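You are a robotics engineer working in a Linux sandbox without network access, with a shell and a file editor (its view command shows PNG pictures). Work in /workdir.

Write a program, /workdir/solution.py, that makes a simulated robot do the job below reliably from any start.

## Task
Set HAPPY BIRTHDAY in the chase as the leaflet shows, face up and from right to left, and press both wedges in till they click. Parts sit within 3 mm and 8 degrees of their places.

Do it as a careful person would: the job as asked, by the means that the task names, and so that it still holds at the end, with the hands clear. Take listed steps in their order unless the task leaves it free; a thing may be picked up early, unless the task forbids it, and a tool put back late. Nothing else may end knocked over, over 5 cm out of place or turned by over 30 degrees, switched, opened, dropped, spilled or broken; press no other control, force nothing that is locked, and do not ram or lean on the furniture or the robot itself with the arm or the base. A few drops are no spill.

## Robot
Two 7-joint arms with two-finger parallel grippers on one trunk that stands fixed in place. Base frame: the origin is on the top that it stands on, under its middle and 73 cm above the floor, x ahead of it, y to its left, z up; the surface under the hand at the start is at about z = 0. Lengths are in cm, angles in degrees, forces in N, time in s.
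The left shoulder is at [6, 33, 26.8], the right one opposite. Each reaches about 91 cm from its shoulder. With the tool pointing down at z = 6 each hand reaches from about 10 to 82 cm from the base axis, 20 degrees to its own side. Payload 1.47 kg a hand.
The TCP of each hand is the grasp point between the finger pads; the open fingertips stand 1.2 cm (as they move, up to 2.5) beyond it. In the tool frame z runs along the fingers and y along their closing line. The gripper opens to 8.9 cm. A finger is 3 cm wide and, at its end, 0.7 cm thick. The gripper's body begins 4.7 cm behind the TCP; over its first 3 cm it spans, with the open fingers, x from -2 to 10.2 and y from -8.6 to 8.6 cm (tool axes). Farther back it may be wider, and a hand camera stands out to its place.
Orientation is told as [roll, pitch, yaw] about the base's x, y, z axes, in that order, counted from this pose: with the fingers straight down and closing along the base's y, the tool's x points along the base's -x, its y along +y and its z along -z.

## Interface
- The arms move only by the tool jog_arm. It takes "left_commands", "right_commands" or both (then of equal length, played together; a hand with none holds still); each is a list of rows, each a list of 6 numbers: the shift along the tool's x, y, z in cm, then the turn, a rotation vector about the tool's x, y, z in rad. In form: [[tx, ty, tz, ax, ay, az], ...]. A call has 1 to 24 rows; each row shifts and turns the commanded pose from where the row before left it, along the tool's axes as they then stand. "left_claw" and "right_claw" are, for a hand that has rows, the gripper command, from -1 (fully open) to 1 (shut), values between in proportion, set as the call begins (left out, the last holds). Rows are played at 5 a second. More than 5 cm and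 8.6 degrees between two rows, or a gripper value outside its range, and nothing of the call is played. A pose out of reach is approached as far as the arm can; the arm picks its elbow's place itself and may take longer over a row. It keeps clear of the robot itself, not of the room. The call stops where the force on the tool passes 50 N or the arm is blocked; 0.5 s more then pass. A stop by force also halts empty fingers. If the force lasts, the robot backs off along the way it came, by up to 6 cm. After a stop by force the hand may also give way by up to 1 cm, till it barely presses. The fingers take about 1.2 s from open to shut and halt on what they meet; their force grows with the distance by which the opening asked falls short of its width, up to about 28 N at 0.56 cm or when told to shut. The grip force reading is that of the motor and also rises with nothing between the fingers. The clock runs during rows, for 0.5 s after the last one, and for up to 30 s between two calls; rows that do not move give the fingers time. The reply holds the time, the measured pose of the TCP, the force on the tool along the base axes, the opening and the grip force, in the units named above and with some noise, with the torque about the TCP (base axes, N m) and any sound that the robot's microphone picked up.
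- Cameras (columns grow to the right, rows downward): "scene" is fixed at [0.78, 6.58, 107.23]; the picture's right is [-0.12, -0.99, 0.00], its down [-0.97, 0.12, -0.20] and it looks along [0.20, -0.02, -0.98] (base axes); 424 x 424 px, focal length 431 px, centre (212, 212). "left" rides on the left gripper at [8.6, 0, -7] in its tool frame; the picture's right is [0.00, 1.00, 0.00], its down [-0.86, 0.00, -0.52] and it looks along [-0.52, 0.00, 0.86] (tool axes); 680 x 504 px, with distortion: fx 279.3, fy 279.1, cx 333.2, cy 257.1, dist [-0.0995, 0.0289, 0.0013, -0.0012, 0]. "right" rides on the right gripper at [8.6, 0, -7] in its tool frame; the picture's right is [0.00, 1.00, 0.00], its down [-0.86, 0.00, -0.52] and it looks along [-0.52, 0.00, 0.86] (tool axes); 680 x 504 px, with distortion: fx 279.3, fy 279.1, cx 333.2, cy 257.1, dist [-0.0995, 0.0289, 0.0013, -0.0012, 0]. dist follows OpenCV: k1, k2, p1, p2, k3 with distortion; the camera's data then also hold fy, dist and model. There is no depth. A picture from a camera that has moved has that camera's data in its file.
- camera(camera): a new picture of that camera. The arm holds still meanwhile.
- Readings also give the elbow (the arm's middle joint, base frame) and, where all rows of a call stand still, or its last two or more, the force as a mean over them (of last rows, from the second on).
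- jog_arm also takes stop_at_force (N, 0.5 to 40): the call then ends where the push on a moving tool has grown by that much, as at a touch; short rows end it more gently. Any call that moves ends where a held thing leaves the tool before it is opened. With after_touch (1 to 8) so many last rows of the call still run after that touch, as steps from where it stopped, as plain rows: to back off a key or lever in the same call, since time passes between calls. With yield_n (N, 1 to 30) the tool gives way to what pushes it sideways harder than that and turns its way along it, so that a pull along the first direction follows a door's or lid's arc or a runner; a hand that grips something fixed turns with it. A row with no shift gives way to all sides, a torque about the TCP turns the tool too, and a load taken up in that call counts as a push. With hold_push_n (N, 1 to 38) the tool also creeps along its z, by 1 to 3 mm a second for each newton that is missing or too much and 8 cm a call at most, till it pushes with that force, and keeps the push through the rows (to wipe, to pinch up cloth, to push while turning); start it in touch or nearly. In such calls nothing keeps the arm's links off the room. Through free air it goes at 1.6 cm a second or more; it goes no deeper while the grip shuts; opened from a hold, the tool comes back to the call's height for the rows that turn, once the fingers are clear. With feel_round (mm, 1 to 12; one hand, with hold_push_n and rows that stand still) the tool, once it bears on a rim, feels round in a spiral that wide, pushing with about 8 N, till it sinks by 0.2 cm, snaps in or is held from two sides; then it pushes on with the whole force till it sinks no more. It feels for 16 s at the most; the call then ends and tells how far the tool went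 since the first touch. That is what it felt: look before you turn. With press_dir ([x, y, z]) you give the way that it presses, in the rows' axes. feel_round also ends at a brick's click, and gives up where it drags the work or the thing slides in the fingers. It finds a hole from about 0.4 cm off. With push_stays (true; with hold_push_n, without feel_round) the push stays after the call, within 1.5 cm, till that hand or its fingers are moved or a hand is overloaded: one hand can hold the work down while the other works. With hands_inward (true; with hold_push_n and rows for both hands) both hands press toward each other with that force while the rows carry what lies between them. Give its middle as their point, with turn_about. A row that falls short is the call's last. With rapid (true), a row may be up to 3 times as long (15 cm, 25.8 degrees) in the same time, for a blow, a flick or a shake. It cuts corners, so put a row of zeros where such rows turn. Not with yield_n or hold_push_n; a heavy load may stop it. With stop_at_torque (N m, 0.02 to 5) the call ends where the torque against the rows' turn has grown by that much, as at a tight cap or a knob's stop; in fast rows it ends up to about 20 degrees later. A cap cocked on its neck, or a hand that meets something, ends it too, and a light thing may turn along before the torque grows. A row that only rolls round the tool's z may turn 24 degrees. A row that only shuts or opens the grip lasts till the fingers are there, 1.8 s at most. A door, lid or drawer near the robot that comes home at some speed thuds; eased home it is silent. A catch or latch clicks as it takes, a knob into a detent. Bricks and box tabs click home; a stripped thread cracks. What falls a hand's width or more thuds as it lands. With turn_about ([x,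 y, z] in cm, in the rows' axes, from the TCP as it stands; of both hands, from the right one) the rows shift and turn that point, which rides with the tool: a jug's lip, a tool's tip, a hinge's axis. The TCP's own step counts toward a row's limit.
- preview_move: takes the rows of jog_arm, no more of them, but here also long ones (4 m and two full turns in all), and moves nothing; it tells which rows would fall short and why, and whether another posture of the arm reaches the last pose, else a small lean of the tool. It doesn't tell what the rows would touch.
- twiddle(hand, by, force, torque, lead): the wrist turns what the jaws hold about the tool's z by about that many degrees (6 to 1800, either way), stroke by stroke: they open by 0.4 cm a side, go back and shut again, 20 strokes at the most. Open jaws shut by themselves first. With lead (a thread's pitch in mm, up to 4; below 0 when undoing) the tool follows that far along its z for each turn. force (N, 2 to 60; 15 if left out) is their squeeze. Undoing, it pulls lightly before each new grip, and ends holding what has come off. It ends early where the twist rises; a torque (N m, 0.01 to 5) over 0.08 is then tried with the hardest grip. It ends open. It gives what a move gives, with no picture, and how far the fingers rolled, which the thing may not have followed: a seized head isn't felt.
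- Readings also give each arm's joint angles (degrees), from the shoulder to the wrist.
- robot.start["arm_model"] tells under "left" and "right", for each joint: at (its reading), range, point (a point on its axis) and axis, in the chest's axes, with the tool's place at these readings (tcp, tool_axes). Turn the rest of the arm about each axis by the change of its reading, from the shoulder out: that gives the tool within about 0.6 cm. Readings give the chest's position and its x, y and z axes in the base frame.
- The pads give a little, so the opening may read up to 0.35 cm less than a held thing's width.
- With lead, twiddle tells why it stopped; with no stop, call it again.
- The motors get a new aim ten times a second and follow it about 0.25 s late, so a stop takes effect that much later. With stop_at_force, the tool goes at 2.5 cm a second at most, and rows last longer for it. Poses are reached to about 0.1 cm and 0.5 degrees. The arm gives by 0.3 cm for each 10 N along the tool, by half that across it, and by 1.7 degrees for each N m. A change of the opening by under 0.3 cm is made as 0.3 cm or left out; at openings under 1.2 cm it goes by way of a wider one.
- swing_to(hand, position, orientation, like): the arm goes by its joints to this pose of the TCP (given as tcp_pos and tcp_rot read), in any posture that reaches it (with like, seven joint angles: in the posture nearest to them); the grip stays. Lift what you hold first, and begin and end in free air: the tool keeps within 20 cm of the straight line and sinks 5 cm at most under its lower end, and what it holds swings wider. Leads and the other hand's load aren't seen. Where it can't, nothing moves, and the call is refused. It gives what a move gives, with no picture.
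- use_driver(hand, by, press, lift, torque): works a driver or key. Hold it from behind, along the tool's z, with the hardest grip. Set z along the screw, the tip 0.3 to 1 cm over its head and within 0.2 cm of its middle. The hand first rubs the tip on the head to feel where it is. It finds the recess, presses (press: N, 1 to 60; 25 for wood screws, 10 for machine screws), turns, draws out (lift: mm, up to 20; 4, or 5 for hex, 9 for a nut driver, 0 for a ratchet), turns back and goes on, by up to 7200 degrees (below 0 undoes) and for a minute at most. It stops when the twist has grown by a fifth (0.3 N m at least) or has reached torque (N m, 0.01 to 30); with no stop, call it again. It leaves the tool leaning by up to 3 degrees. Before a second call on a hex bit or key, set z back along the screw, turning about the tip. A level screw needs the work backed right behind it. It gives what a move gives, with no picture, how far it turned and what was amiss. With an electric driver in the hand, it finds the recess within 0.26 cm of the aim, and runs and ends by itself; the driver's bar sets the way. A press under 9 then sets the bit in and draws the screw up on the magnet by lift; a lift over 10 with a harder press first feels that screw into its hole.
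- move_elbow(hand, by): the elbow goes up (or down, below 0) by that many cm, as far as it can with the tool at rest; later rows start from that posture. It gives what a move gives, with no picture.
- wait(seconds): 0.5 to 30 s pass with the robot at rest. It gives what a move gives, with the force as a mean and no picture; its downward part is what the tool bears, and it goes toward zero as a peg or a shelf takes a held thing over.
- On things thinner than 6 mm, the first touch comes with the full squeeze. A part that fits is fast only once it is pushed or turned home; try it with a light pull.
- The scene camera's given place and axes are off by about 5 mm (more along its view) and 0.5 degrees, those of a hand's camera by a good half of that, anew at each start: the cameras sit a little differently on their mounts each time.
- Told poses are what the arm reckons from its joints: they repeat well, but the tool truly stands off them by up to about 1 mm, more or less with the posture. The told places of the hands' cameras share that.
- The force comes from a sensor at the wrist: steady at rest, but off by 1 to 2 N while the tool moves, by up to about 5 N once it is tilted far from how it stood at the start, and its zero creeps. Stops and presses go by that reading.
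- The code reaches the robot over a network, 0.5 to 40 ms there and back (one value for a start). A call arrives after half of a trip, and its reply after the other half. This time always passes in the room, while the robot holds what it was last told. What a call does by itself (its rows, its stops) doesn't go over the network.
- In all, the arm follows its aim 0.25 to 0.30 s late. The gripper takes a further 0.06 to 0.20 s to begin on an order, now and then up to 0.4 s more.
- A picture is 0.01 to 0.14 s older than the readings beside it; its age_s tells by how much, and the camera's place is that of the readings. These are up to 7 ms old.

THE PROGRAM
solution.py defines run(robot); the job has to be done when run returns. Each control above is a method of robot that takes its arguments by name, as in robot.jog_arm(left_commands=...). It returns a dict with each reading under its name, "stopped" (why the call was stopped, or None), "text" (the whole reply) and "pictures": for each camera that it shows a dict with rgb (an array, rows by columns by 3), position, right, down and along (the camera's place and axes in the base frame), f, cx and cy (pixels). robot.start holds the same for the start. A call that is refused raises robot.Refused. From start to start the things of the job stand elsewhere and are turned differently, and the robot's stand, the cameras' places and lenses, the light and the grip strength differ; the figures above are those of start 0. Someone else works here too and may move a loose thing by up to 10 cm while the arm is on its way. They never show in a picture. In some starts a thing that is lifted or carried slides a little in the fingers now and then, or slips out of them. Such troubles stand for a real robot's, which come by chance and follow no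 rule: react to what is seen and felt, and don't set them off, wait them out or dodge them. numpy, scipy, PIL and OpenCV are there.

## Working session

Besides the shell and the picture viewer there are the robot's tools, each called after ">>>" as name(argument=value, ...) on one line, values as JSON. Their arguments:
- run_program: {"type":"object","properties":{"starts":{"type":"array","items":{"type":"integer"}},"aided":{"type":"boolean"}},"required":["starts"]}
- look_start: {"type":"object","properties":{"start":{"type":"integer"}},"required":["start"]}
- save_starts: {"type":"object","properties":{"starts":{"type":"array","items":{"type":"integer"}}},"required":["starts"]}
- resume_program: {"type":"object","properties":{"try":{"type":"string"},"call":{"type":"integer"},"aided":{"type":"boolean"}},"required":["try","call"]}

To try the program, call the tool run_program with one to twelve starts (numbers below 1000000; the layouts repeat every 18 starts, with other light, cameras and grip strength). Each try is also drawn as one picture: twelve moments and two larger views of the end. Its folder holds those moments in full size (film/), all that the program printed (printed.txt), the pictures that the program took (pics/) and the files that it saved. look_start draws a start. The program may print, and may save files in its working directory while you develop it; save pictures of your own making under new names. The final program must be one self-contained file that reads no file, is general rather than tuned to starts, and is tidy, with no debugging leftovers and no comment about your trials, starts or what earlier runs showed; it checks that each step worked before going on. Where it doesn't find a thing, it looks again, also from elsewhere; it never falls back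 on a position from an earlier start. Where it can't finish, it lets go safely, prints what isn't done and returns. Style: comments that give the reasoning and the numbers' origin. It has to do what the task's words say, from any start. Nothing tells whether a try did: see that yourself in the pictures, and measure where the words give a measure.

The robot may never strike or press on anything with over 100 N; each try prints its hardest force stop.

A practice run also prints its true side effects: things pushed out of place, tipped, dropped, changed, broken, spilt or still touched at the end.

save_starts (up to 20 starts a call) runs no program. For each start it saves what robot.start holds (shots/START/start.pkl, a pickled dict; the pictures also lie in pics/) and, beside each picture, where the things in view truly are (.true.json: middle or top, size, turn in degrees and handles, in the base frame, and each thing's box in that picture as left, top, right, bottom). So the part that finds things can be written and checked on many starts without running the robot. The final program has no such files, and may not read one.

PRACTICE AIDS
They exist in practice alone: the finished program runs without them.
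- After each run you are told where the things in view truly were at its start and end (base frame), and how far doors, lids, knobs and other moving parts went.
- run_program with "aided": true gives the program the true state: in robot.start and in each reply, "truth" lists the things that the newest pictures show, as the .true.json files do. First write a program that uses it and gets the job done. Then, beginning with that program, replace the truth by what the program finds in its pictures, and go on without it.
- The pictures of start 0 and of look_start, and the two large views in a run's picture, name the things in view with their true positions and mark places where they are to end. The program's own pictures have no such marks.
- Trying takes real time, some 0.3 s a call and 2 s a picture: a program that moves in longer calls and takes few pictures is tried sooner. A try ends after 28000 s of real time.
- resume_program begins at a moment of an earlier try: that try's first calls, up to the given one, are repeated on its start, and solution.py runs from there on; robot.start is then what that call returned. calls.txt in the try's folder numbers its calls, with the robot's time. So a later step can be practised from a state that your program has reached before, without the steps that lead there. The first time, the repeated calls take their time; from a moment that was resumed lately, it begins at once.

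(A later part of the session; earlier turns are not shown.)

```bash
cd /workdir && cat parts/35_shapes.py parts/40_room.py parts/45_find.py
```

```text
# ---------------------------------------------------------------- the things of the job
# All sizes were measured in close pictures. A part's origin is the middle of the face that it
# stands on in the chase, and its axes are then the chase's: x to the right as seen from the
# FRONT label, y to the back, z up.

BODY, TYPE_HIGH, ROW_DEPTH = 2.15, 2.3, 2.6     # a block without and with its raised sign
RIM, BAR_HIGH = 0.9, 1.4                        # above the chase's floor
BED = np.array([8.42, 3.51])                    # half of the chase's inside
FLOOR = 1.1                                     # the chase's floor above the mat


def stroke(x0, x1, y0, y1, slant=0.0):
    return [(x0, y0), (x1, y0), (x1 + slant, y1), (x0 + slant, y1)]


def bowl(left, y0, y1):
    """A letter's round part, from its stem to the left: 0.42 thick there, 0.36 above and below."""
    t, high = np.linspace(-np.pi / 2, np.pi / 2, 13), (y1 - y0) / 2
    wide = min(high + 0.2, 1.1)
    outer, inner = ([(0.3, y0 + dy), *np.c_[left + wide - (wide - dx) * np.cos(t),
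                                            y0 + high + (high - dy) * np.sin(t)], (0.3, y1 - dy)]
                    for dx, dy in ((0, 0), (0.42, 0.36)))
    return outer + inner[::-1]


def head(x0, x1):
    return stroke(x0, x1, 0.75, 1.1)


def foot(x0, x1):
    return stroke(x0, x1, -1.1, -0.75)


def stem(x, top=1.1):
    return stroke(x - 0.21, x + 0.21, -1.1, top)


# The signs as they show from above, that is mirrored.
SIGNS = {
    "A": [stroke(-0.82, -0.4, -1.1, 1.1, 0.68), stroke(0.4, 0.82, -1.1, 1.1, -0.66), head(0, 0.47),
          stroke(-0.4, 0.4, -0.48, -0.15), foot(-0.86, -0.17), foot(0.17, 0.86)],
    "B": [stem(0.43), head(0.3, 0.86), foot(0.3, 0.86), bowl(-0.79, -0.14, 1.1), bowl(-0.86, -1.1, 0.2)],
    "D": [stem(0.47), head(0.3, 0.86), foot(0.3, 0.86), bowl(-0.86, -1.1, 1.1)],
    "H": [stem(-0.51), stem(0.51), stroke(-0.5, 0.5, -0.16, 0.19), head(-0.86, -0.15),
          head(0.15, 0.86), foot(-0.86, -0.15), foot(0.15, 0.86)],
    "I": [stem(0), head(-0.49, 0.49), foot(-0.49, 0.49)],
    "P": [stem(0.41), head(0.3, 0.86), foot(-0.1, 0.86), bowl(-0.86, -0.35, 1.1)],
    "R": [stem(0.44), head(0.3, 0.86), foot(0.05, 0.86), bowl(-0.74, -0.28, 1.1),
          stroke(-0.86, -0.44, -1.1, 0, 0.58), foot(-0.86, -0.38)],
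    "T": [stem(0), head(-0.86, 0.86), foot(-0.49, 0.49), stroke(-0.86, -0.5, 0.36, 1),
          stroke(0.5, 0.86, 0.36, 1)],
    "Y": [stem(0, 0), foot(-0.49, 0.49), head(-0.9, -0.1), head(0.1, 0.9),
          stroke(-0.22, 0.2, -0.18, 0.9, -0.58), stroke(-0.2, 0.22, -0.18, 0.9, 0.58)],
    "star": [[(radius * np.cos(k * np.pi / 8), radius * np.sin(k * np.pi / 8))
              for k, radius in enumerate((1.18, 0.53) * 8)]]}
WIDTH = {sign: {"I": 1.3, "star": 2.6}.get(sign, 2.0) for sign in SIGNS}


def drawn(sign):
    """A block's face at 100 cells a cm, 1 where the sign is; the first index runs along x."""
    half = np.array([WIDTH[sign], ROW_DEPTH]) / 2
    face = np.zeros(np.rint(200 * half).astype(int), np.uint8)
    for outline in SIGNS[sign]:
        cv2.fillPoly(face, [np.rint((outline + half) * 100 - 0.5).astype(np.int32)[:, ::-1]], 1)
    return face


def block_shape(width, sign=None):
    x, y = width / 2, ROW_DEPTH / 2
    edges = prism(rectangle(-x, x, -y, y, 0), (0, 0, BODY))
    outlines = cv2.findContours(drawn(sign), cv2.RETR_LIST, cv2.CHAIN_APPROX_NONE)[0] if sign else ()
    for outline in outlines:
        corners = (cv2.approxPolyDP(outline, 2, True)[:, 0, ::-1] + 0.5) / 100 - (x, y)
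        for a, b in loop(corners):
            if np.linalg.norm(b - a) > 0.17:
                # The sign's walls are dark too, so on the near side it seems to end at their foot.
                out = np.cross((*(b - a), 0), EZ)
                edges += [((*a, BODY), (*b, BODY), out), ((*a, TYPE_HIGH), (*b, TYPE_HIGH), -out)]
    return Shape(edges, [((-x, -y, 0), (x, y, BODY))])


def chase_shape():
    (x, y), notch = BED, 0.85
    end = np.array([(x, -y), (x, -notch), (9.22, -notch), (9.22, notch), (x, notch), (x, y)])
    edges = prism(np.c_[np.r_[end, -end], np.zeros(12)], (0, 0, RIM))
    edges += prism(rectangle(-10.4, 10.4, -5.09, 5.09, -FLOOR), (0, 0, FLOOR + RIM))
    edges += loop(rectangle(-4.02, 4.02, -4.85, -3.79, RIM))
    solids = [((-10.4, -5.09, -FLOOR), (10.4, 5.09, 0))]
    for sx, sy in itertools.product((1, -1), repeat=2):
        solids += [np.sort(np.array(pair) * (sx, sy, 1), 0) for pair in (
            ((-1, y, -1), (10.4, 5.09, RIM)), ((x, notch, -1), (10.4, 5.09, RIM)),
            ((9.22, -1, -1), (10.4, 5.09, RIM)))]
    return Shape(edges, solids, 0.3)


def wedge_shape(long=0.65, tip=0.41):
    """Both broad faces are chamfered toward the tip; the bend between them doesn't show."""
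    side = [(x, -1.25, z) for x, z in ((tip, 0), (0.7, long), (0.7, 3.4), (-0.7, 3.4), (-0.7, long), (-tip, 0))]
    edges = [(a, b) for a, b in prism(side, (0, 2.5, 0)) if not a[2] == b[2] == long]
    return Shape(edges, [((-0.7, -1.25, long), (0.7, 1.25, 3.4)), ((-tip, -1.25, 0), (tip, 1.25, 3.4))], 0.15)


SHAPES = {sign: block_shape(WIDTH[sign], sign) for sign in SIGNS}
PLAIN = {"narrow block": 1.3, "block": 2.0, "wide block": 2.6}      # blocks whose sign isn't known
SHAPES.update({kind: block_shape(width) for kind, width in PLAIN.items()})
SHAPES["wedge"] = wedge_shape()
SHAPES["bar"] = Shape(prism(rectangle(-9.15, 9.15, -0.8, 0.8, 0), (0, 0, BAR_HIGH)),
                      [((-9.15, -0.8, 0), (9.15, 0.8, BAR_HIGH))])
SHAPES["chase"] = chase_shape()


def symmetries(kind):
    """The turns that leave a part as it was."""
    step = {"star": 90, "H": 180, "I": 180, "bar": 180, "wedge": 180}.get(kind, 360)
    return [flat_pose(0, 0, 0, yaw) for yaw in range(0, 360, step)]


# ---------------------------------------------------------------- the room

MAT_TOP = 0.9                           # measured by touch; the table is z = 0
MAT_HALF = np.array([15.0, 37.0])


def furniture(mat):
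    """The mat and what stands round it, measured in pictures and with about 1 cm to spare."""
    leaflet = mat @ Pose((MAT_HALF[0] + 1.6, 0, 0), turn(EY, -51))
    return [Box.spanning(mat, (*-MAT_HALF, -5), (*MAT_HALF, MAT_TOP)),
            Box.spanning(leaflet, (0, -23, -25), (32, 23, 0)),
            Box.spanning(mat, (-5.7, -62, 0), (23, -MAT_HALF[1] - 2.0, 10)),    # the two bins
            Box.spanning(mat, (-4.4, MAT_HALF[1] + 3.2, 0), (21, 62, 10)),
            Box.spanning(mat, (-150, -150, 0), (150, -61, 200)),                # the two walls
            Box.spanning(mat, (37, -150, 0), (150, 150, 200))]


# The mast of the scene camera between the arms, and the plate that it stands on.
MAST = [Box.spanning(Pose(), (-8, -4.8, 0), (4.8, 4.8, 110)),
        Box.spanning(Pose(), (-8, -3, 10), (9.5, 3, 15))]


@functools.cache
def finger_points(gap):
    """Points on both fingers (tool frame, as balls of no size), closer together than any part is thin."""
    half, tip = gap / 2, fingertip(gap)
    plate = itertools.product(np.linspace(-1.55, 1.55, 5), (half, half + 0.72), tip - np.arange(4))
    rib = itertools.product((-1, 0, 1), (half + 1.35,), (tip - 0.85, tip - 2, tip - 3.2))
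    points = np.pad([*plate, *rib], ((0, 0), (0, 1)))
    return np.r_[points, points * (1, -1, 1, 1)]


@functools.cache
def hand_balls(gap):
    """Balls (x, y, z, radius) round the linkage, the gripper's body, the camera and the wrist."""
    half, tip = gap / 2, fingertip(gap)
    side = np.array([(0, half + 0.9, tip - 4.4, 1.3), (0, half + 2.6, tip - 5.8, 1.3),
                     (0, min(half + 4, 7.4), tip - 7, 1.3), (0, 2.5, -6.8, 3.0), (0, 1.5, -11, 3.7)])
    middle = [(0, 0, -6.8, 3.0), (-3.9, 0, -9.8, 2.3), (9.3, 0, -8.1, 2.1), (6, 0, -10.5, 1.0),
              (0, 0, -16, 4.4), (0, 0, -20.5, 4.2), (0, 0, -25, 4.2)]
    return np.r_[side, side * (1, -1, 1, 1), middle]


def arm_balls(chain, q):
    """Balls round the upper arm and the forearm, for rows of joint angles."""
    joints = chain.forward(q)[0]
    balls = [np.c_[joints[:, a] + share * (joints[:, b] - joints[:, a]), np.full(len(q), radius)]
             for a, b, share, radius in ((1, 3, 0.35, 9), (1, 3, 0.7, 8), (3, 4, 0, 10), (3, 4, 0.3, 9),
                                         (3, 4, 0.55, 7), (3, 4, 0.8, 7), (3, 4, 1, 7))]
    return np.stack(balls, 1)


def placed(pose, balls):
    return np.c_[pose(balls[:, :3]), balls[:, 3]]


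def clearance(balls, boxes):
    """The least distance from the boxes and the table, for each row of balls."""
    least = balls[..., 2] - balls[..., 3]
    for box in boxes:
        least = np.minimum(least, box.distance(balls[..., :3]) - balls[..., 3])
    return least.min(-1)


def column(x, y, foot, radius, height):
    """Points round an upright column with a wider flange at its foot."""
    ring = np.array([turn(EZ, angle)[:, 0] for angle in range(0, 360, 30)])
    return np.r_[(x, y, 0) + foot * ring, (x, y, 1.5) + foot * ring, (x, y, height) + radius * ring]


# ---------------------------------------------------------------- finding things

# Features are differences of logarithms, so that a colour cast only adds a constant to them.
def greenness(rgb):
    return np.log(rgb + 8) @ (-1.0, 1.0, 0.0)


def greyness(rgb):
    """The chase against both the green mat and the wooden table."""
    return np.log(rgb + 8) @ (0.3, -1.3, 1.0)


def redness(rgb):
    """The wedges and the brown bar; weighed so that the mat and the table come out alike."""
    return np.log(rgb + 8) @ (1.0, -1.5, 0.0)


def inkiness(rgb):
    """A sign against its wood. The signs are glossy, so their lack of yellow counts as well."""
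    return rgb @ (0.0, -1.0, 0.6)


def patchwork(half, step, *patches):
    """A template of the given half size, painted with (x0, x1, y0, y1, value) in turn."""
    xs, ys = (np.arange(-round(h / step), round(h / step) + 1) * step for h in half)
    template = np.zeros((len(xs), len(ys)), np.float32)
    for x0, x1, y0, y1, value in patches:
        cover = np.outer(np.clip(np.minimum(xs - x0, x1 - xs) / step + 0.5, 0, 1),
                         np.clip(np.minimum(ys - y0, y1 - ys) / step + 0.5, 0, 1))
        template += cover * (value - template)
    return template


def match(views, feature, plane, templates, step, slack, yaws):
    """Slides the templates over a plane, up to slack cm from its origin and turned by the yaws.

    Gives (correlation, name, pose) for each template and yaw, the best first.
    """
    size = np.max([template.shape for template in templates.values()], 0) + 2 * round(slack / step)
    n = int(np.hypot(*size) / 2) + 1
    points = plane(plane_grid(*[np.arange(-n, n + 1) * step] * 2))
    samples = [view.sample(points) for view in views]
    count = sum(seen.astype(int) for _, seen in samples)
    if not count.any():
        return []
    values = sum(feature(rgb) * seen for rgb, seen in samples) / np.maximum(count, 1)
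    values = np.where(count, values - np.median(values[count > 0]), 0).astype(np.float32)
    # A faint chequer keeps blank stretches from correlating by chance.
    floor = 0.25 * values[count > 0].std() * (np.indices(size).sum(0) % 2).astype(np.float32)
    found = []
    for yaw in yaws:
        R = turn(EZ, yaw)
        to_values = np.c_[R[:2, :2], n - R[:2, :2] @ (size - 1) / 2][::-1][:, [1, 0, 2]]
        patch = floor + cv2.warpAffine(values, to_values, (int(size[1]), int(size[0])),
                                       flags=cv2.INTER_LINEAR | cv2.WARP_INVERSE_MAP)
        for name, template in templates.items():
            scores = cv2.matchTemplate(patch, template, cv2.TM_CCOEFF_NORMED)
            _, score, _, (j, i) = cv2.minMaxLoc(scores)
            x, y = ((i, j) - (np.array(scores.shape) - 1) / 2) * step
            found.append((score, name, plane @ Pose(R @ (x, y, 0), R)))
    return sorted(found, key=lambda one: -one[0])


def find_mat(views, near, slack, yaws):
    (x, y), step = MAT_HALF, 0.2 if slack < 5 else 0.5
    template = patchwork(MAT_HALF + 2, step, (-99, 99, -99, 99, -1), (-x, x, -y, y, 1),
                         (2 - x, x - 2, 2 - y, y - 2, 0.2))
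    found = match(views, greenness, near.shifted(MAT_TOP * EZ), {"mat": template}, step, slack, yaws)
    return found[0][2].shifted(-MAT_TOP * EZ)


def find_chase(views, near, slack, yaws):
    """A rough pose from its grey rim; the yellow label tells the front."""
    step = 0.2 if slack < 5 else 0.4
    template = patchwork((11.8, 6.5), step, (-99, 99, -99, 99, -1), (-10.4, 10.4, -5.09, 5.09, 1),
                         (-BED[0], BED[0], -BED[1], BED[1], 0), (-4.02, 4.02, -4.85, -3.79, -2.5))
    found = match(views, greyness, near.shifted(RIM * EZ), {"chase": template}, step, slack, yaws)
    return (found[0][2].shifted(-RIM * EZ), found[0][0]) if found else (near, 0.0)


def calibrate(views, chase, mount):
    """Sets the camera's offset on its mount from views all round the chase.

    Each picture alone tells where the chase is as seen from the camera; only the right offset
    makes them agree on one level chase at its known height. Gives the chase's pose, or None.
    """
    shape = SHAPES["chase"]

    def chase_at(x):
        return flat_pose(x[6], x[7], MAT_TOP + FLOOR, x[8])

    def misfit(x):
        off = [view.project(chase_at(x)(points), view.told.nudged(x[:6])) - pixels
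               for view, points, pixels in sights]
        # The points of a picture err together, by the arm's own reckoning, so they count as
        # rough (3 pixels). The mount is told to about 0.3 cm and 0.3 degrees.
        off = np.concatenate(off).ravel() / 3
        return np.r_[off / np.sqrt(np.hypot(1, off)), x[:6] / 0.3]

    x = np.r_[mount, chase.p[:2], bearing(chase.R[:, 0])]
    for reach in (4, 3, 2):
        sights = []
        for view in views:
            starts = [chase_at(x), find_chase([view], chase_at(x), 2, np.arange(-4, 5))[0]]
            pose, support = max((fit(shape, start, [view], (0.3, 0.3, 0.3, 0.4, 0.4, 0.6), reach=reach)
                                 for start in starts), key=lambda one: one[1])
            if support > 0.45:
                points = shape.points[shape.visible(pose, view)][::10]
                sights.append((view, points, view.project(pose(points))))
        if len(sights) < 3:
            return None
        x = least_squares(misfit, x).x
        mount[:] = x[:6]
    return chase_at(x)
```

```bash
cd /workdir && cat parts/46_spots.py parts/47_recognise.py parts/50_hand.py
```

```text
def find_spots(views, mat, area, known):
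    """Places in the area (x0, x1, y0, y1) where something lies that is none of the known solids.

    On the mat anything that isn't green counts. On the table the blocks have the wood's own
    colour, so there it is sharp edges that count. Gives (strength, point), the clearest first.
    """
    step = 0.2
    xs, ys = np.arange(area[0], area[1], step), np.arange(area[2], area[3], step)
    points = plane_grid(xs, ys, MAT_TOP)
    beyond = (abs(mat.local(points)[..., :2]) - MAT_HALF).max(-1)
    total, count = np.zeros((2, len(xs), len(ys)), np.float32)
    for view in views:
        eye = view.camera.p
        rgb, seen = view.sample(points)
        hidden = cv2.dilate((~seen).astype(np.uint8), np.ones((5, 5)))
        for corners in known:
            # What a solid hides is the shadow that it would cast from the camera's place.
            rays = np.c_[corners[:, :2], np.minimum(corners[:, 2], 0.85 * eye[2])] - eye
            shadow = eye[:2] + rays[:, :2] * (MAT_TOP - eye[2]) / rays[:, 2:]
            cells = ((shadow - (xs[0], ys[0])) / step)[:, ::-1].astype(np.int32)
            cv2.fillConvexPoly(hidden, cv2.convexHull(cells), 1)
        green, on_mat = greenness(rgb), (beyond < -0.3) & (hidden == 0)
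        odd = np.zeros(beyond.shape)
        if on_mat.any():
            odd += on_mat * np.clip((np.percentile(green[on_mat], 60) - green - 0.14) / 0.1, 0, 1)
        light = cv2.GaussianBlur(np.log(rgb.mean(2) + 8), (0, 0), 0.7)
        slope = np.hypot(*np.gradient(light, step))
        odd += (beyond > 1.0) * np.clip((slope - 0.15) / 0.3, 0, 1)
        # Near, steep views tell more than far, slanting ones.
        weight = (hidden == 0) * (eye[2] / ((points - eye) ** 2).sum(2)) ** 2
        total, count = total + weight * odd, count + weight
    odd = ndimage.gaussian_filter(total / np.maximum(count, 1e-9), 0.8 / step)
    peaks = np.argwhere((odd == ndimage.maximum_filter(odd, round(2.2 / step))) & (odd > 0.1))
    return sorted(((odd[i, j], points[i, j]) for i, j in peaks), key=lambda spot: -spot[0])


class Thing:
    """A part where it was last seen. kind is a key of SHAPES."""

    def __init__(self, kind, pose, score=0.0):
        self.kind, self.shape, self.pose, self.score = kind, SHAPES[kind], pose, score

    @property
    def box(self):
        return Box.spanning(self.pose, self.shape.low, self.shape.high)

    @property
    def centre(self):
        return self.box.pose.p

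    def moved(self, frame):
        return Thing(self.kind, frame @ self.pose, self.score)


SIGN_AT = (BODY + TYPE_HIGH) / 2
FACES = {sign: cv2.GaussianBlur(drawn(sign).astype(np.float32), (0, 0), 6)[5::10, 5::10].copy() for sign in SIGNS}
FREE = np.array([0.5, 0.5, 0.5, 8.0, 8.0, 8.0])             # how far a first guess may be off,
RESTING = np.array([0.5, 0.5, 0.002, .03, .03, 8.0])        # and one of a part that lies flat
# The six ways that a box can lie, as the turn from its place in the chase.
RESTS = [np.eye(3), turn(EY, 90), turn(EY, -90), turn(EX, 90), turn(EX, -90), turn(EX, 180)]


def ground(mat, point):
    return MAT_TOP if (abs(mat.local(point)[:2]) < MAT_HALF + 0.3).all() else 0.0


def along_sight(view, point, rise):
    """The shift that raises a point by so much and keeps it at its place in the picture."""
    way = view.camera.p - point
    return way * rise / way[2]


def likeness(sign, pose, views):
    """How well the pictures of a block's face correlate with the sign."""
    face, scores = FACES[sign], []
    xs, ys = ((np.arange(n) - (n - 1) / 2) * 0.1 for n in face.shape)
    points = pose(plane_grid(xs, ys, SIGN_AT))
    for view in views:
        rgb, seen = view.sample(points)
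        # Seen flatter than 20 degrees, a sign's own walls hide it.
        if seen.mean() > 0.6 and unit(view.camera.p - points[0, 0]) @ pose.R[:, 2] > 0.34:
            ink = inkiness(rgb[seen])
            scores.append(np.cov(ink, face[seen])[0, 1] / face[seen].std() / np.hypot(ink.std(), 0.06 * ink.mean()))
    return np.mean(scores) if scores else 0.0


def settled(kind, pose, views, mat, others):
    """A guess fitted to the pictures, and set down on the mat or the table. Gives pose, support."""
    shape = SHAPES[kind]
    pose, support = fit(shape, pose, views, FREE, others)
    corners = pose(shape.corners)
    middle, up = corners.mean(0), pose.R[:, abs(pose.R[2]).argmax()]
    tilt = swing(up * np.sign(up[2]), EZ)
    flat = np.linalg.norm(tilt) < 11        # on the mat's edge a block leans by 18 degrees or more
    if flat:
        pose = Pose(middle + spin(tilt) @ (pose.p - middle), spin(tilt) @ pose.R)
        corners = pose(shape.corners)
    lowest = corners[corners[:, 2].argmin()]
    rise = ground(mat, middle if flat else lowest) - lowest[2]
    if abs(rise) > 1.2:
        return pose, 0.5 * support
    pose = pose.shifted(along_sight(views[0], middle, rise))
    return fit(shape, pose, views, RESTING if flat else (0.3, 0.3, 0.02, 4, 4, 4), others, reach=2)


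def read_sign(views, planes, slack, yaws, mat, others):
    """The block whose sign lies on one of the planes and fits the pictures best."""
    found = []
    for plane in planes:
        view = max(views, key=lambda view: plane.local(view.camera.p)[2] / np.linalg.norm(view.camera.p - plane.p) ** 2)
        if unit(plane.local(view.camera.p))[2] > 0.4:
            found += match([view], inkiness, plane, FACES, 0.1, slack, yaws)
    found.sort(key=lambda one: -one[0])
    things = [Thing("I", planes[0])]
    # A plain I also fits parts of other letters, so the best guesses of several signs are tried.
    for sign in list(dict.fromkeys(sign for score, sign, _ in found if score > 0.45))[:4]:
        face = next(pose for _, name, pose in found if name == sign)
        pose, support = settled(sign, face @ Pose(-SIGN_AT * EZ), views, mat, others)
        things.append(Thing(sign, pose, 0.7 * likeness(sign, pose, views) + 0.3 * support))
    return max(things, key=lambda thing: thing.score)


def read_upright(views, point, mat, others):
    plane = Pose(point + along_sight(views[0], point, ground(mat, point) + SIGN_AT - point[2]))
    return read_sign(views, [plane], 1.6, range(0, 360, 10), mat, others)


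def read_sides(views, box, mat, others):
    """The sign on any face of a block whose outline is known."""
    planes = [box.pose @ Pose(rest[:, 2] * box.half, rest) for rest in RESTS]
    return read_sign(views, planes, 0.6, [yaw + by for yaw in range(0, 360, 90) for by in (-5, 0, 5)], mat, others)


def edge_maps(view):
    """For twelve directions: how near each pixel is to a sharp edge that runs that way."""
    down, right = np.gradient(cv2.GaussianBlur(np.log(view.rgb + 20), (0, 0), 1), axis=(0, 1))
    maps = []
    for angle in np.radians(np.arange(0, 180, 15)):
        c, s = np.cos(angle), np.sin(angle)
        along, across = np.linalg.norm([c * right + s * down, c * down - s * right], axis=3).astype(np.float32)
        # Taking off the slope round about leaves nothing of a soft shadow.
        sharp = np.clip((across - 1.5 * along - cv2.GaussianBlur(across, (0, 0), 4)) / 0.015, 0, 1)
        maps.append(cv2.GaussianBlur(cv2.dilate(sharp * view.open, np.ones((3, 3))), (0, 0), 1.5))
    return np.array(maps)


def lying_poses(kind, point, mat):
    """All the ways, 15 degrees apart, that a part can lie about a point."""
    local = mat.local(point)
    beyond = abs(local[:2]) - MAT_HALF
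    stands = [(np.eye(3), level) for level, can in ((0.0, beyond.max() > -1), (MAT_TOP, beyond.max() < 1.5)) if can]
    if -1 < beyond.max() < 3:
        # What has slid half off the mat leans away from it, by 18 to 32 degrees.
        out = mat.R[:, beyond.argmax()] * np.sign(local[beyond.argmax()])
        stands.append((turn(np.cross(EZ, out), 24), 0.0))
    shape = SHAPES[kind]
    for rest, yaw, (tilt, level) in itertools.product(RESTS, range(0, 180, 15), stands):
        if kind == "wedge" or rest[2].sum() > 0:        # a box looks the same upside down
            R = tilt @ turn(EZ, yaw) @ rest
            pose = Pose(point - R @ (shape.low + shape.high) / 2, R)
            yield pose.shifted(EZ * (level - pose(shape.corners)[:, 2].min()))


def find_outline(views, point, kinds, mat, others):
    """The part within 2 cm of a point, however it lies, by its edges in views from several sides."""
    maps = [edge_maps(view) for view in views]
    shifts = plane_grid(*[np.arange(-2, 2.1, 0.25)] * 2).reshape(-1, 3)
    guesses = []
    for kind in kinds:
        shape = SHAPES[kind]
        for pose in lying_poses(kind, point, mat):
            score = np.zeros(len(shifts))
            for view, edges in zip(views, maps):
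                seen = np.flatnonzero(shape.visible(pose, view, others))[::3]
                points = pose(shape.points[seen])
                way = bearing(view.project(points + 0.01 * shape.tangents[seen] @ pose.R.T) - view.project(points))
                pixels = np.rint(view.project(points + shifts[:, None])).astype(int)
                u, v = np.clip(pixels, 0, np.subtract(edges.shape[:0:-1], 1)).transpose(2, 0, 1)
                # A sum, less a toll for each point: a shape too small can't win by fitting a part.
                score += (edges[np.rint(way / 15).astype(int) % 12, v, u] - 0.2).sum(1)
            guesses.append((score.max(), kind, pose.shifted(shifts[score.argmax()])))
    guesses.sort(key=lambda guess: -guess[0])
    things = [Thing(kind, *settled(kind, pose, views, mat, others)) for _, kind, pose in guesses[:8]]
    return max(things, key=lambda thing: (thing.score - 0.15) * len(thing.shape.points))


# Against the mat's 0.15 in greenness, wood has -0.2, the bar -0.35 and a wedge -0.7.
RED = {"wedge": -0.36, "bar": -0.1}
END_FOR_END = Pose((0, 0, 3.4), turn(EX, 180))


def is_red(kind, pose, views):
    """From 0 to 1: whether a part has its colour. Half of it may be white with gloss."""
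    shape, view = SHAPES[kind], views[0]
    middle = (shape.low + shape.high) / 2
    rgb, seen = view.sample(pose(middle + np.r_[0.3 * (shape.corners - middle), 0.7 * (shape.corners - middle)]))
    return min(1.0, 2 * np.mean(seen & (greenness(rgb) < RED[kind])))


def read_wedge(views, point, mat, others):
    rgb, seen = views[0].sample(point + plane_grid(*[np.arange(-1.5, 1.6, 0.25)] * 2))
    if np.mean(seen & (greenness(rgb) < RED["wedge"])) < 0.3:
        return Thing("wedge", Pose(point))
    wedge = find_outline(views, point, ["wedge"], mat, others)
    # The chamfers are all that tells its ends apart.
    ends = [settled("wedge", wedge.pose @ end, views, mat, others) for end in (Pose(), END_FOR_END)]
    pose, support = max(ends, key=lambda end: end[1])
    return Thing("wedge", pose, support * is_red("wedge", pose, views))


def find_bar(views, near, slack, yaws, mat, others):
    step = 0.15 if slack < 5 else 0.3
    template = patchwork((10.2, 1.9), step, (-9.2, 9.2, -0.9, 0.9, 1))
    things = [Thing("bar", near)]
    for _, _, pose in match(views, redness, near.shifted(0.9 * EZ), {"bar": template}, step, slack, yaws)[:3]:
        pose = pose.shifted(EZ * (ground(mat, pose.p) - pose.p[2]))
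        seeing = sorted(views, key=lambda view: np.linalg.norm(view.camera.p - pose.p) + 99 * ~view.shows(pose.p))
        pose, support = fit(SHAPES["bar"], pose, seeing[:3], RESTING, others, reach=4)
        things.append(Thing("bar", pose, support * is_red("bar", pose, seeing)))
    return max(things, key=lambda thing: thing.score)


# ---------------------------------------------------------------- moving one hand

class Trouble(Exception):
    """A step did not work; the caller tries it another way or gives up safely."""


class Hand:
    """One arm with its gripper and camera. world holds the readings and the obstacles."""

    def __init__(self, world, name):
        self.world, self.robot, self.name = world, world.robot, name
        start = self.robot.start
        chest = Pose(start["chest position"], np.array(start["chest axes"]).T)
        self.chain = Chain(start["arm_model"][name], chest)
        self.aim = self.pose            # the commanded pose, which rows start from
        self.mount = np.zeros(6)        # the camera's offset from its told place
        self.held = None                # the Thing in its fingers, posed in the tool frame
        self.other = None
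        # It waits high over its own side, from where its camera sees the whole table.
        waiting = Pose(self.chain.shoulder * (1, 0.9, 0) + (22, 0, 48), tool_axes(180, 20))
        self.waiting = self.postures([waiting])[0][0]

    def reading(self, key):
        return self.world.readings[f"{self.name}_{key}"]

    @property
    def pose(self):
        angles = Rotation.from_euler("xyz", self.reading("tcp_rot"), degrees=True)
        return Pose(self.reading("tcp_pos"), angles.as_matrix() @ DOWN)

    @property
    def joints(self):
        return np.array(self.reading("joint angles"), float)

    @property
    def gap(self):
        return round(float(self.reading("finger_gap")), 2)

    @property
    def force(self):
        return np.array(self.reading("ft_force"), float)

    @property
    def parked(self):
        return abs(self.joints - self.waiting).max() < 10

    def look(self):
        picture = self.robot.camera(camera=self.name)["pictures"][self.name]
        # The pads give, so on a held part they stand wider than the opening reads.
        return View(picture, self.gap + 0.25 * bool(self.held), self.mount)

    def poses_at(self, q):
        return [Pose(p, R) for p, R in zip(*self.chain.forward(np.atleast_2d(q))[2:])]

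    # ---- planning

    def room_for(self, poses, q, gaps, boxes, other_at=None):
        """Clearance in cm of the fingers, and of the rest of the arm, at each pose."""
        other_at = self.other.waiting if other_at is None else other_at
        fingers, hand = (np.array([placed(pose, balls(gap)) for pose, gap in zip(poses, gaps)])
                         for balls in (finger_points, hand_balls))
        mine = np.concatenate([hand, arm_balls(self.chain, q)], 1)
        theirs = np.r_[placed(self.other.poses_at(other_at)[0], hand_balls(self.other.gap)),
                       arm_balls(self.other.chain, other_at[None])[0], [(*self.other.chain.shoulder, 7.5)]]
        apart = np.linalg.norm(mine[:, :, None, :3] - theirs[:, :3], axis=3) - mine[:, :, None, 3] - theirs[:, 3]
        rest = np.minimum(clearance(mine, boxes), apart.min((1, 2)))
        # Both arms stand on columns of 4.5 cm radius; the robot itself keeps 2 to 3 cm off them.
        both = np.concatenate([fingers, hand], 1)
        for shoulder in (self.chain.shoulder, self.other.chain.shoulder):
            off = both[..., :3] - shoulder
            off[..., 2] = np.maximum(off[..., 2], 0)
            rest = np.minimum(rest, (np.linalg.norm(off, axis=2) - both[..., 3]).min(1) - 7.0)
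        return clearance(fingers, boxes), rest

    def postures(self, poses, swivels=(0, 25, -25, 50, -50), judge=None):
        """Joint angles for each pose, with the elbow as upright as may be, and a cost: 0 for an
        easy posture, infinite where there is none. judge(indices, angles) adds to the cost."""
        best, cost = np.zeros((len(poses), 7)), np.full(len(poses), np.inf)
        for swivel in swivels:
            todo = np.flatnonzero(cost > 0.5 + abs(swivel) / 50)
            if not len(todo):
                break
            q, margin = self.chain.inverse([poses[i] for i in todo], swivel)
            price = abs(swivel) / 50 + np.maximum(0, 14 - margin) / 8
            # An almost straight elbow can't follow small corrections.
            able = (margin > 4) & (q[:, 3] > 28)
            price[~able] = np.inf
            if judge and able.any():
                price[able] += judge(todo[able], q[able])
            better = price < cost[todo]
            best[todo[better]], cost[todo[better]] = q[better], price[better]
        return best, cost

    # ---- straight moves

    def rows(self, path, step):
        rows, at = [], self.aim
        for goal in path:
            d, start = at.offset_to(goal), at
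            # Just under the limits of 5 cm and 8.6 degrees a row.
            n = int(max(1, np.ceil(np.linalg.norm(d[:3]) / step), np.ceil(np.linalg.norm(d[3:]) / 8.4)))
            for k in range(1, n + 1):
                there = start.nudged(d * k / n)
                row = at.offset_to(there)
                rows.append([*row[:3].tolist(), *np.radians(row[3:]).tolist()])
                at = there
        return rows

    def can_follow(self, *path):
        rows = self.rows(path, 4.0)[:24]
        return "fall short" not in self.robot.preview_move(**{f"{self.name}_commands": rows})["text"]

    def move(self, *path, step=3.0, gap=None, **options):
        """Straight lines through the poses. Tells whether the robot stopped on the way."""
        rows, start = self.rows(path, step), self.aim
        if gap is not None:
            options[f"{self.name}_claw"] = float(np.clip(1 - gap / 4.45, -1, 1))
        for i in range(0, len(rows), 24):
            self.world.note(self.robot.jog_arm(**{f"{self.name}_commands": rows[i:i + 24]}, **options))
            if self.world.readings["stopped"]:
                self.aim = self._stopped_on([start, *path])
                return True
        self._arrived(path[-1])
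        return False

    def _stopped_on(self, path):
        """After a stop the commanded pose lies on the path, as far along as the tool got."""
        spots = [a.nudged(a.offset_to(b) * share) for a, b in zip(path, path[1:])
                 for share in np.linspace(0, 1, 200)]
        here = self.pose
        spot = min(spots, key=lambda spot: np.linalg.norm(spot.p - here.p))
        off = spot.offset_to(here)
        on_line = "row's line" in self.world.readings["stopped"]
        return spot if on_line and np.linalg.norm(off[:3]) < 0.4 and np.linalg.norm(off[3:]) < 1 else here

    def _arrived(self, goal):
        off = goal.offset_to(self.pose)
        # Poses are met to 0.1 cm and 0.5 degrees; far more than that, and the arm fell short.
        self.aim = goal if np.linalg.norm(off[:3]) < 1.5 and np.linalg.norm(off[3:]) < 3 else self.pose

    def arrive(self, *path, **options):
        if self.move(*path, **options) or np.linalg.norm(self.pose.p - path[-1].p) > 0.5:
            raise Trouble(f"the {self.name} hand did not get where it was sent")

    def grip(self, gap):
        self.move(self.aim, gap=gap)

    # ---- long moves

    def swing(self, q, pose=None):
        pose = pose or self.poses_at(q)[0]
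        angles = Rotation.from_matrix(pose.R @ DOWN).as_euler("xyz", degrees=True)
        try:
            self.world.note(self.robot.swing_to(hand=self.name, position=pose.p.tolist(),
                                                orientation=angles.tolist(), like=q.tolist()))
        except self.robot.Refused as refusal:
            if abs(q - self.joints).max() < 30:
                raise Trouble(f"the {self.name} arm has no way there ({refusal})") from refusal
            # A swing may stray only so far from the straight line; two halves stray less.
            self.swing((q + self.joints) / 2)
            return self.swing(q, pose)
        self._arrived(pose)
        if self.aim is not pose:
            raise Trouble(f"the {self.name} arm was held up on its way")

    def clear_way(self, way, boxes):
        """Whether swings through these postures keep clear; a swing runs evenly in the joints."""
        q = np.concatenate([np.linspace(a, b, 4 + int(abs(b - a)[:6].max() / 3 + abs(b - a)[6] / 15))
                            for a, b in zip(way, way[1:])])
        if (q < self.chain.limits[:, 0]).any() or (q > self.chain.limits[:, 1]).any():
            return False
        poses = self.poses_at(q)
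        fingers, rest = self.room_for(poses, q, [self.gap] * len(q), boxes, self.other.joints)
        if self.held:
            load = np.pad(self.held.box.corners(), ((0, 0), (0, 1)))
            fingers = np.minimum(fingers, clearance(np.array([placed(pose, load) for pose in poses]), boxes))
        # The ends were checked by whoever chose them; the way between needs more room.
        return (fingers.min() > min(2.0, fingers[0] - 0.3, fingers[-1] - 0.3)
                and rest.min() > min(1.5, rest[0] - 0.3, rest[-1] - 0.3))

    def ways_to(self, q):
        """Postures to pass on the way, the plainest ways first."""
        here, up = self.joints, -np.eye(7)[1]           # the shoulder's second joint lifts the arm
        yield []
        for lift in (5, 10, 18):
            yield [(here + q) / 2 + lift * up]
        for first, last in sorted(itertools.product((5, 12, 25), repeat=2), key=sum):
            yield [here + first * up, q + last * up]
        chance = np.random.default_rng(0)
        for spread in np.linspace(5, 45, 150):
            via = (here + q + self.waiting) / 3 + spread * chance.normal(size=7)
            yield [here + chance.uniform(0, 15) * up, via, q + chance.uniform(0, 15) * up]

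    def travel(self, q, pose=None):
        """Through free air to the posture q; the other arm gets out of the way first."""
        if pose is not None and not self.other.parked:
            self.other.park()
        # Anything may have been moved unseen, so it keeps over the height of all that lies about.
        boxes = self.world.obstacles() + [Box.spanning(Pose(), (-20, -99, 0), (99, 99, MAT_TOP + 2.6))]
        for way in self.ways_to(q):
            if self.clear_way([self.joints, *way, q], boxes):
                for via in way:
                    self.swing(via)
                return self.swing(q, pose)
        raise Trouble(f"the {self.name} arm finds no clear way")

    def park(self):
        if not self.parked:
            self.travel(self.waiting)
```

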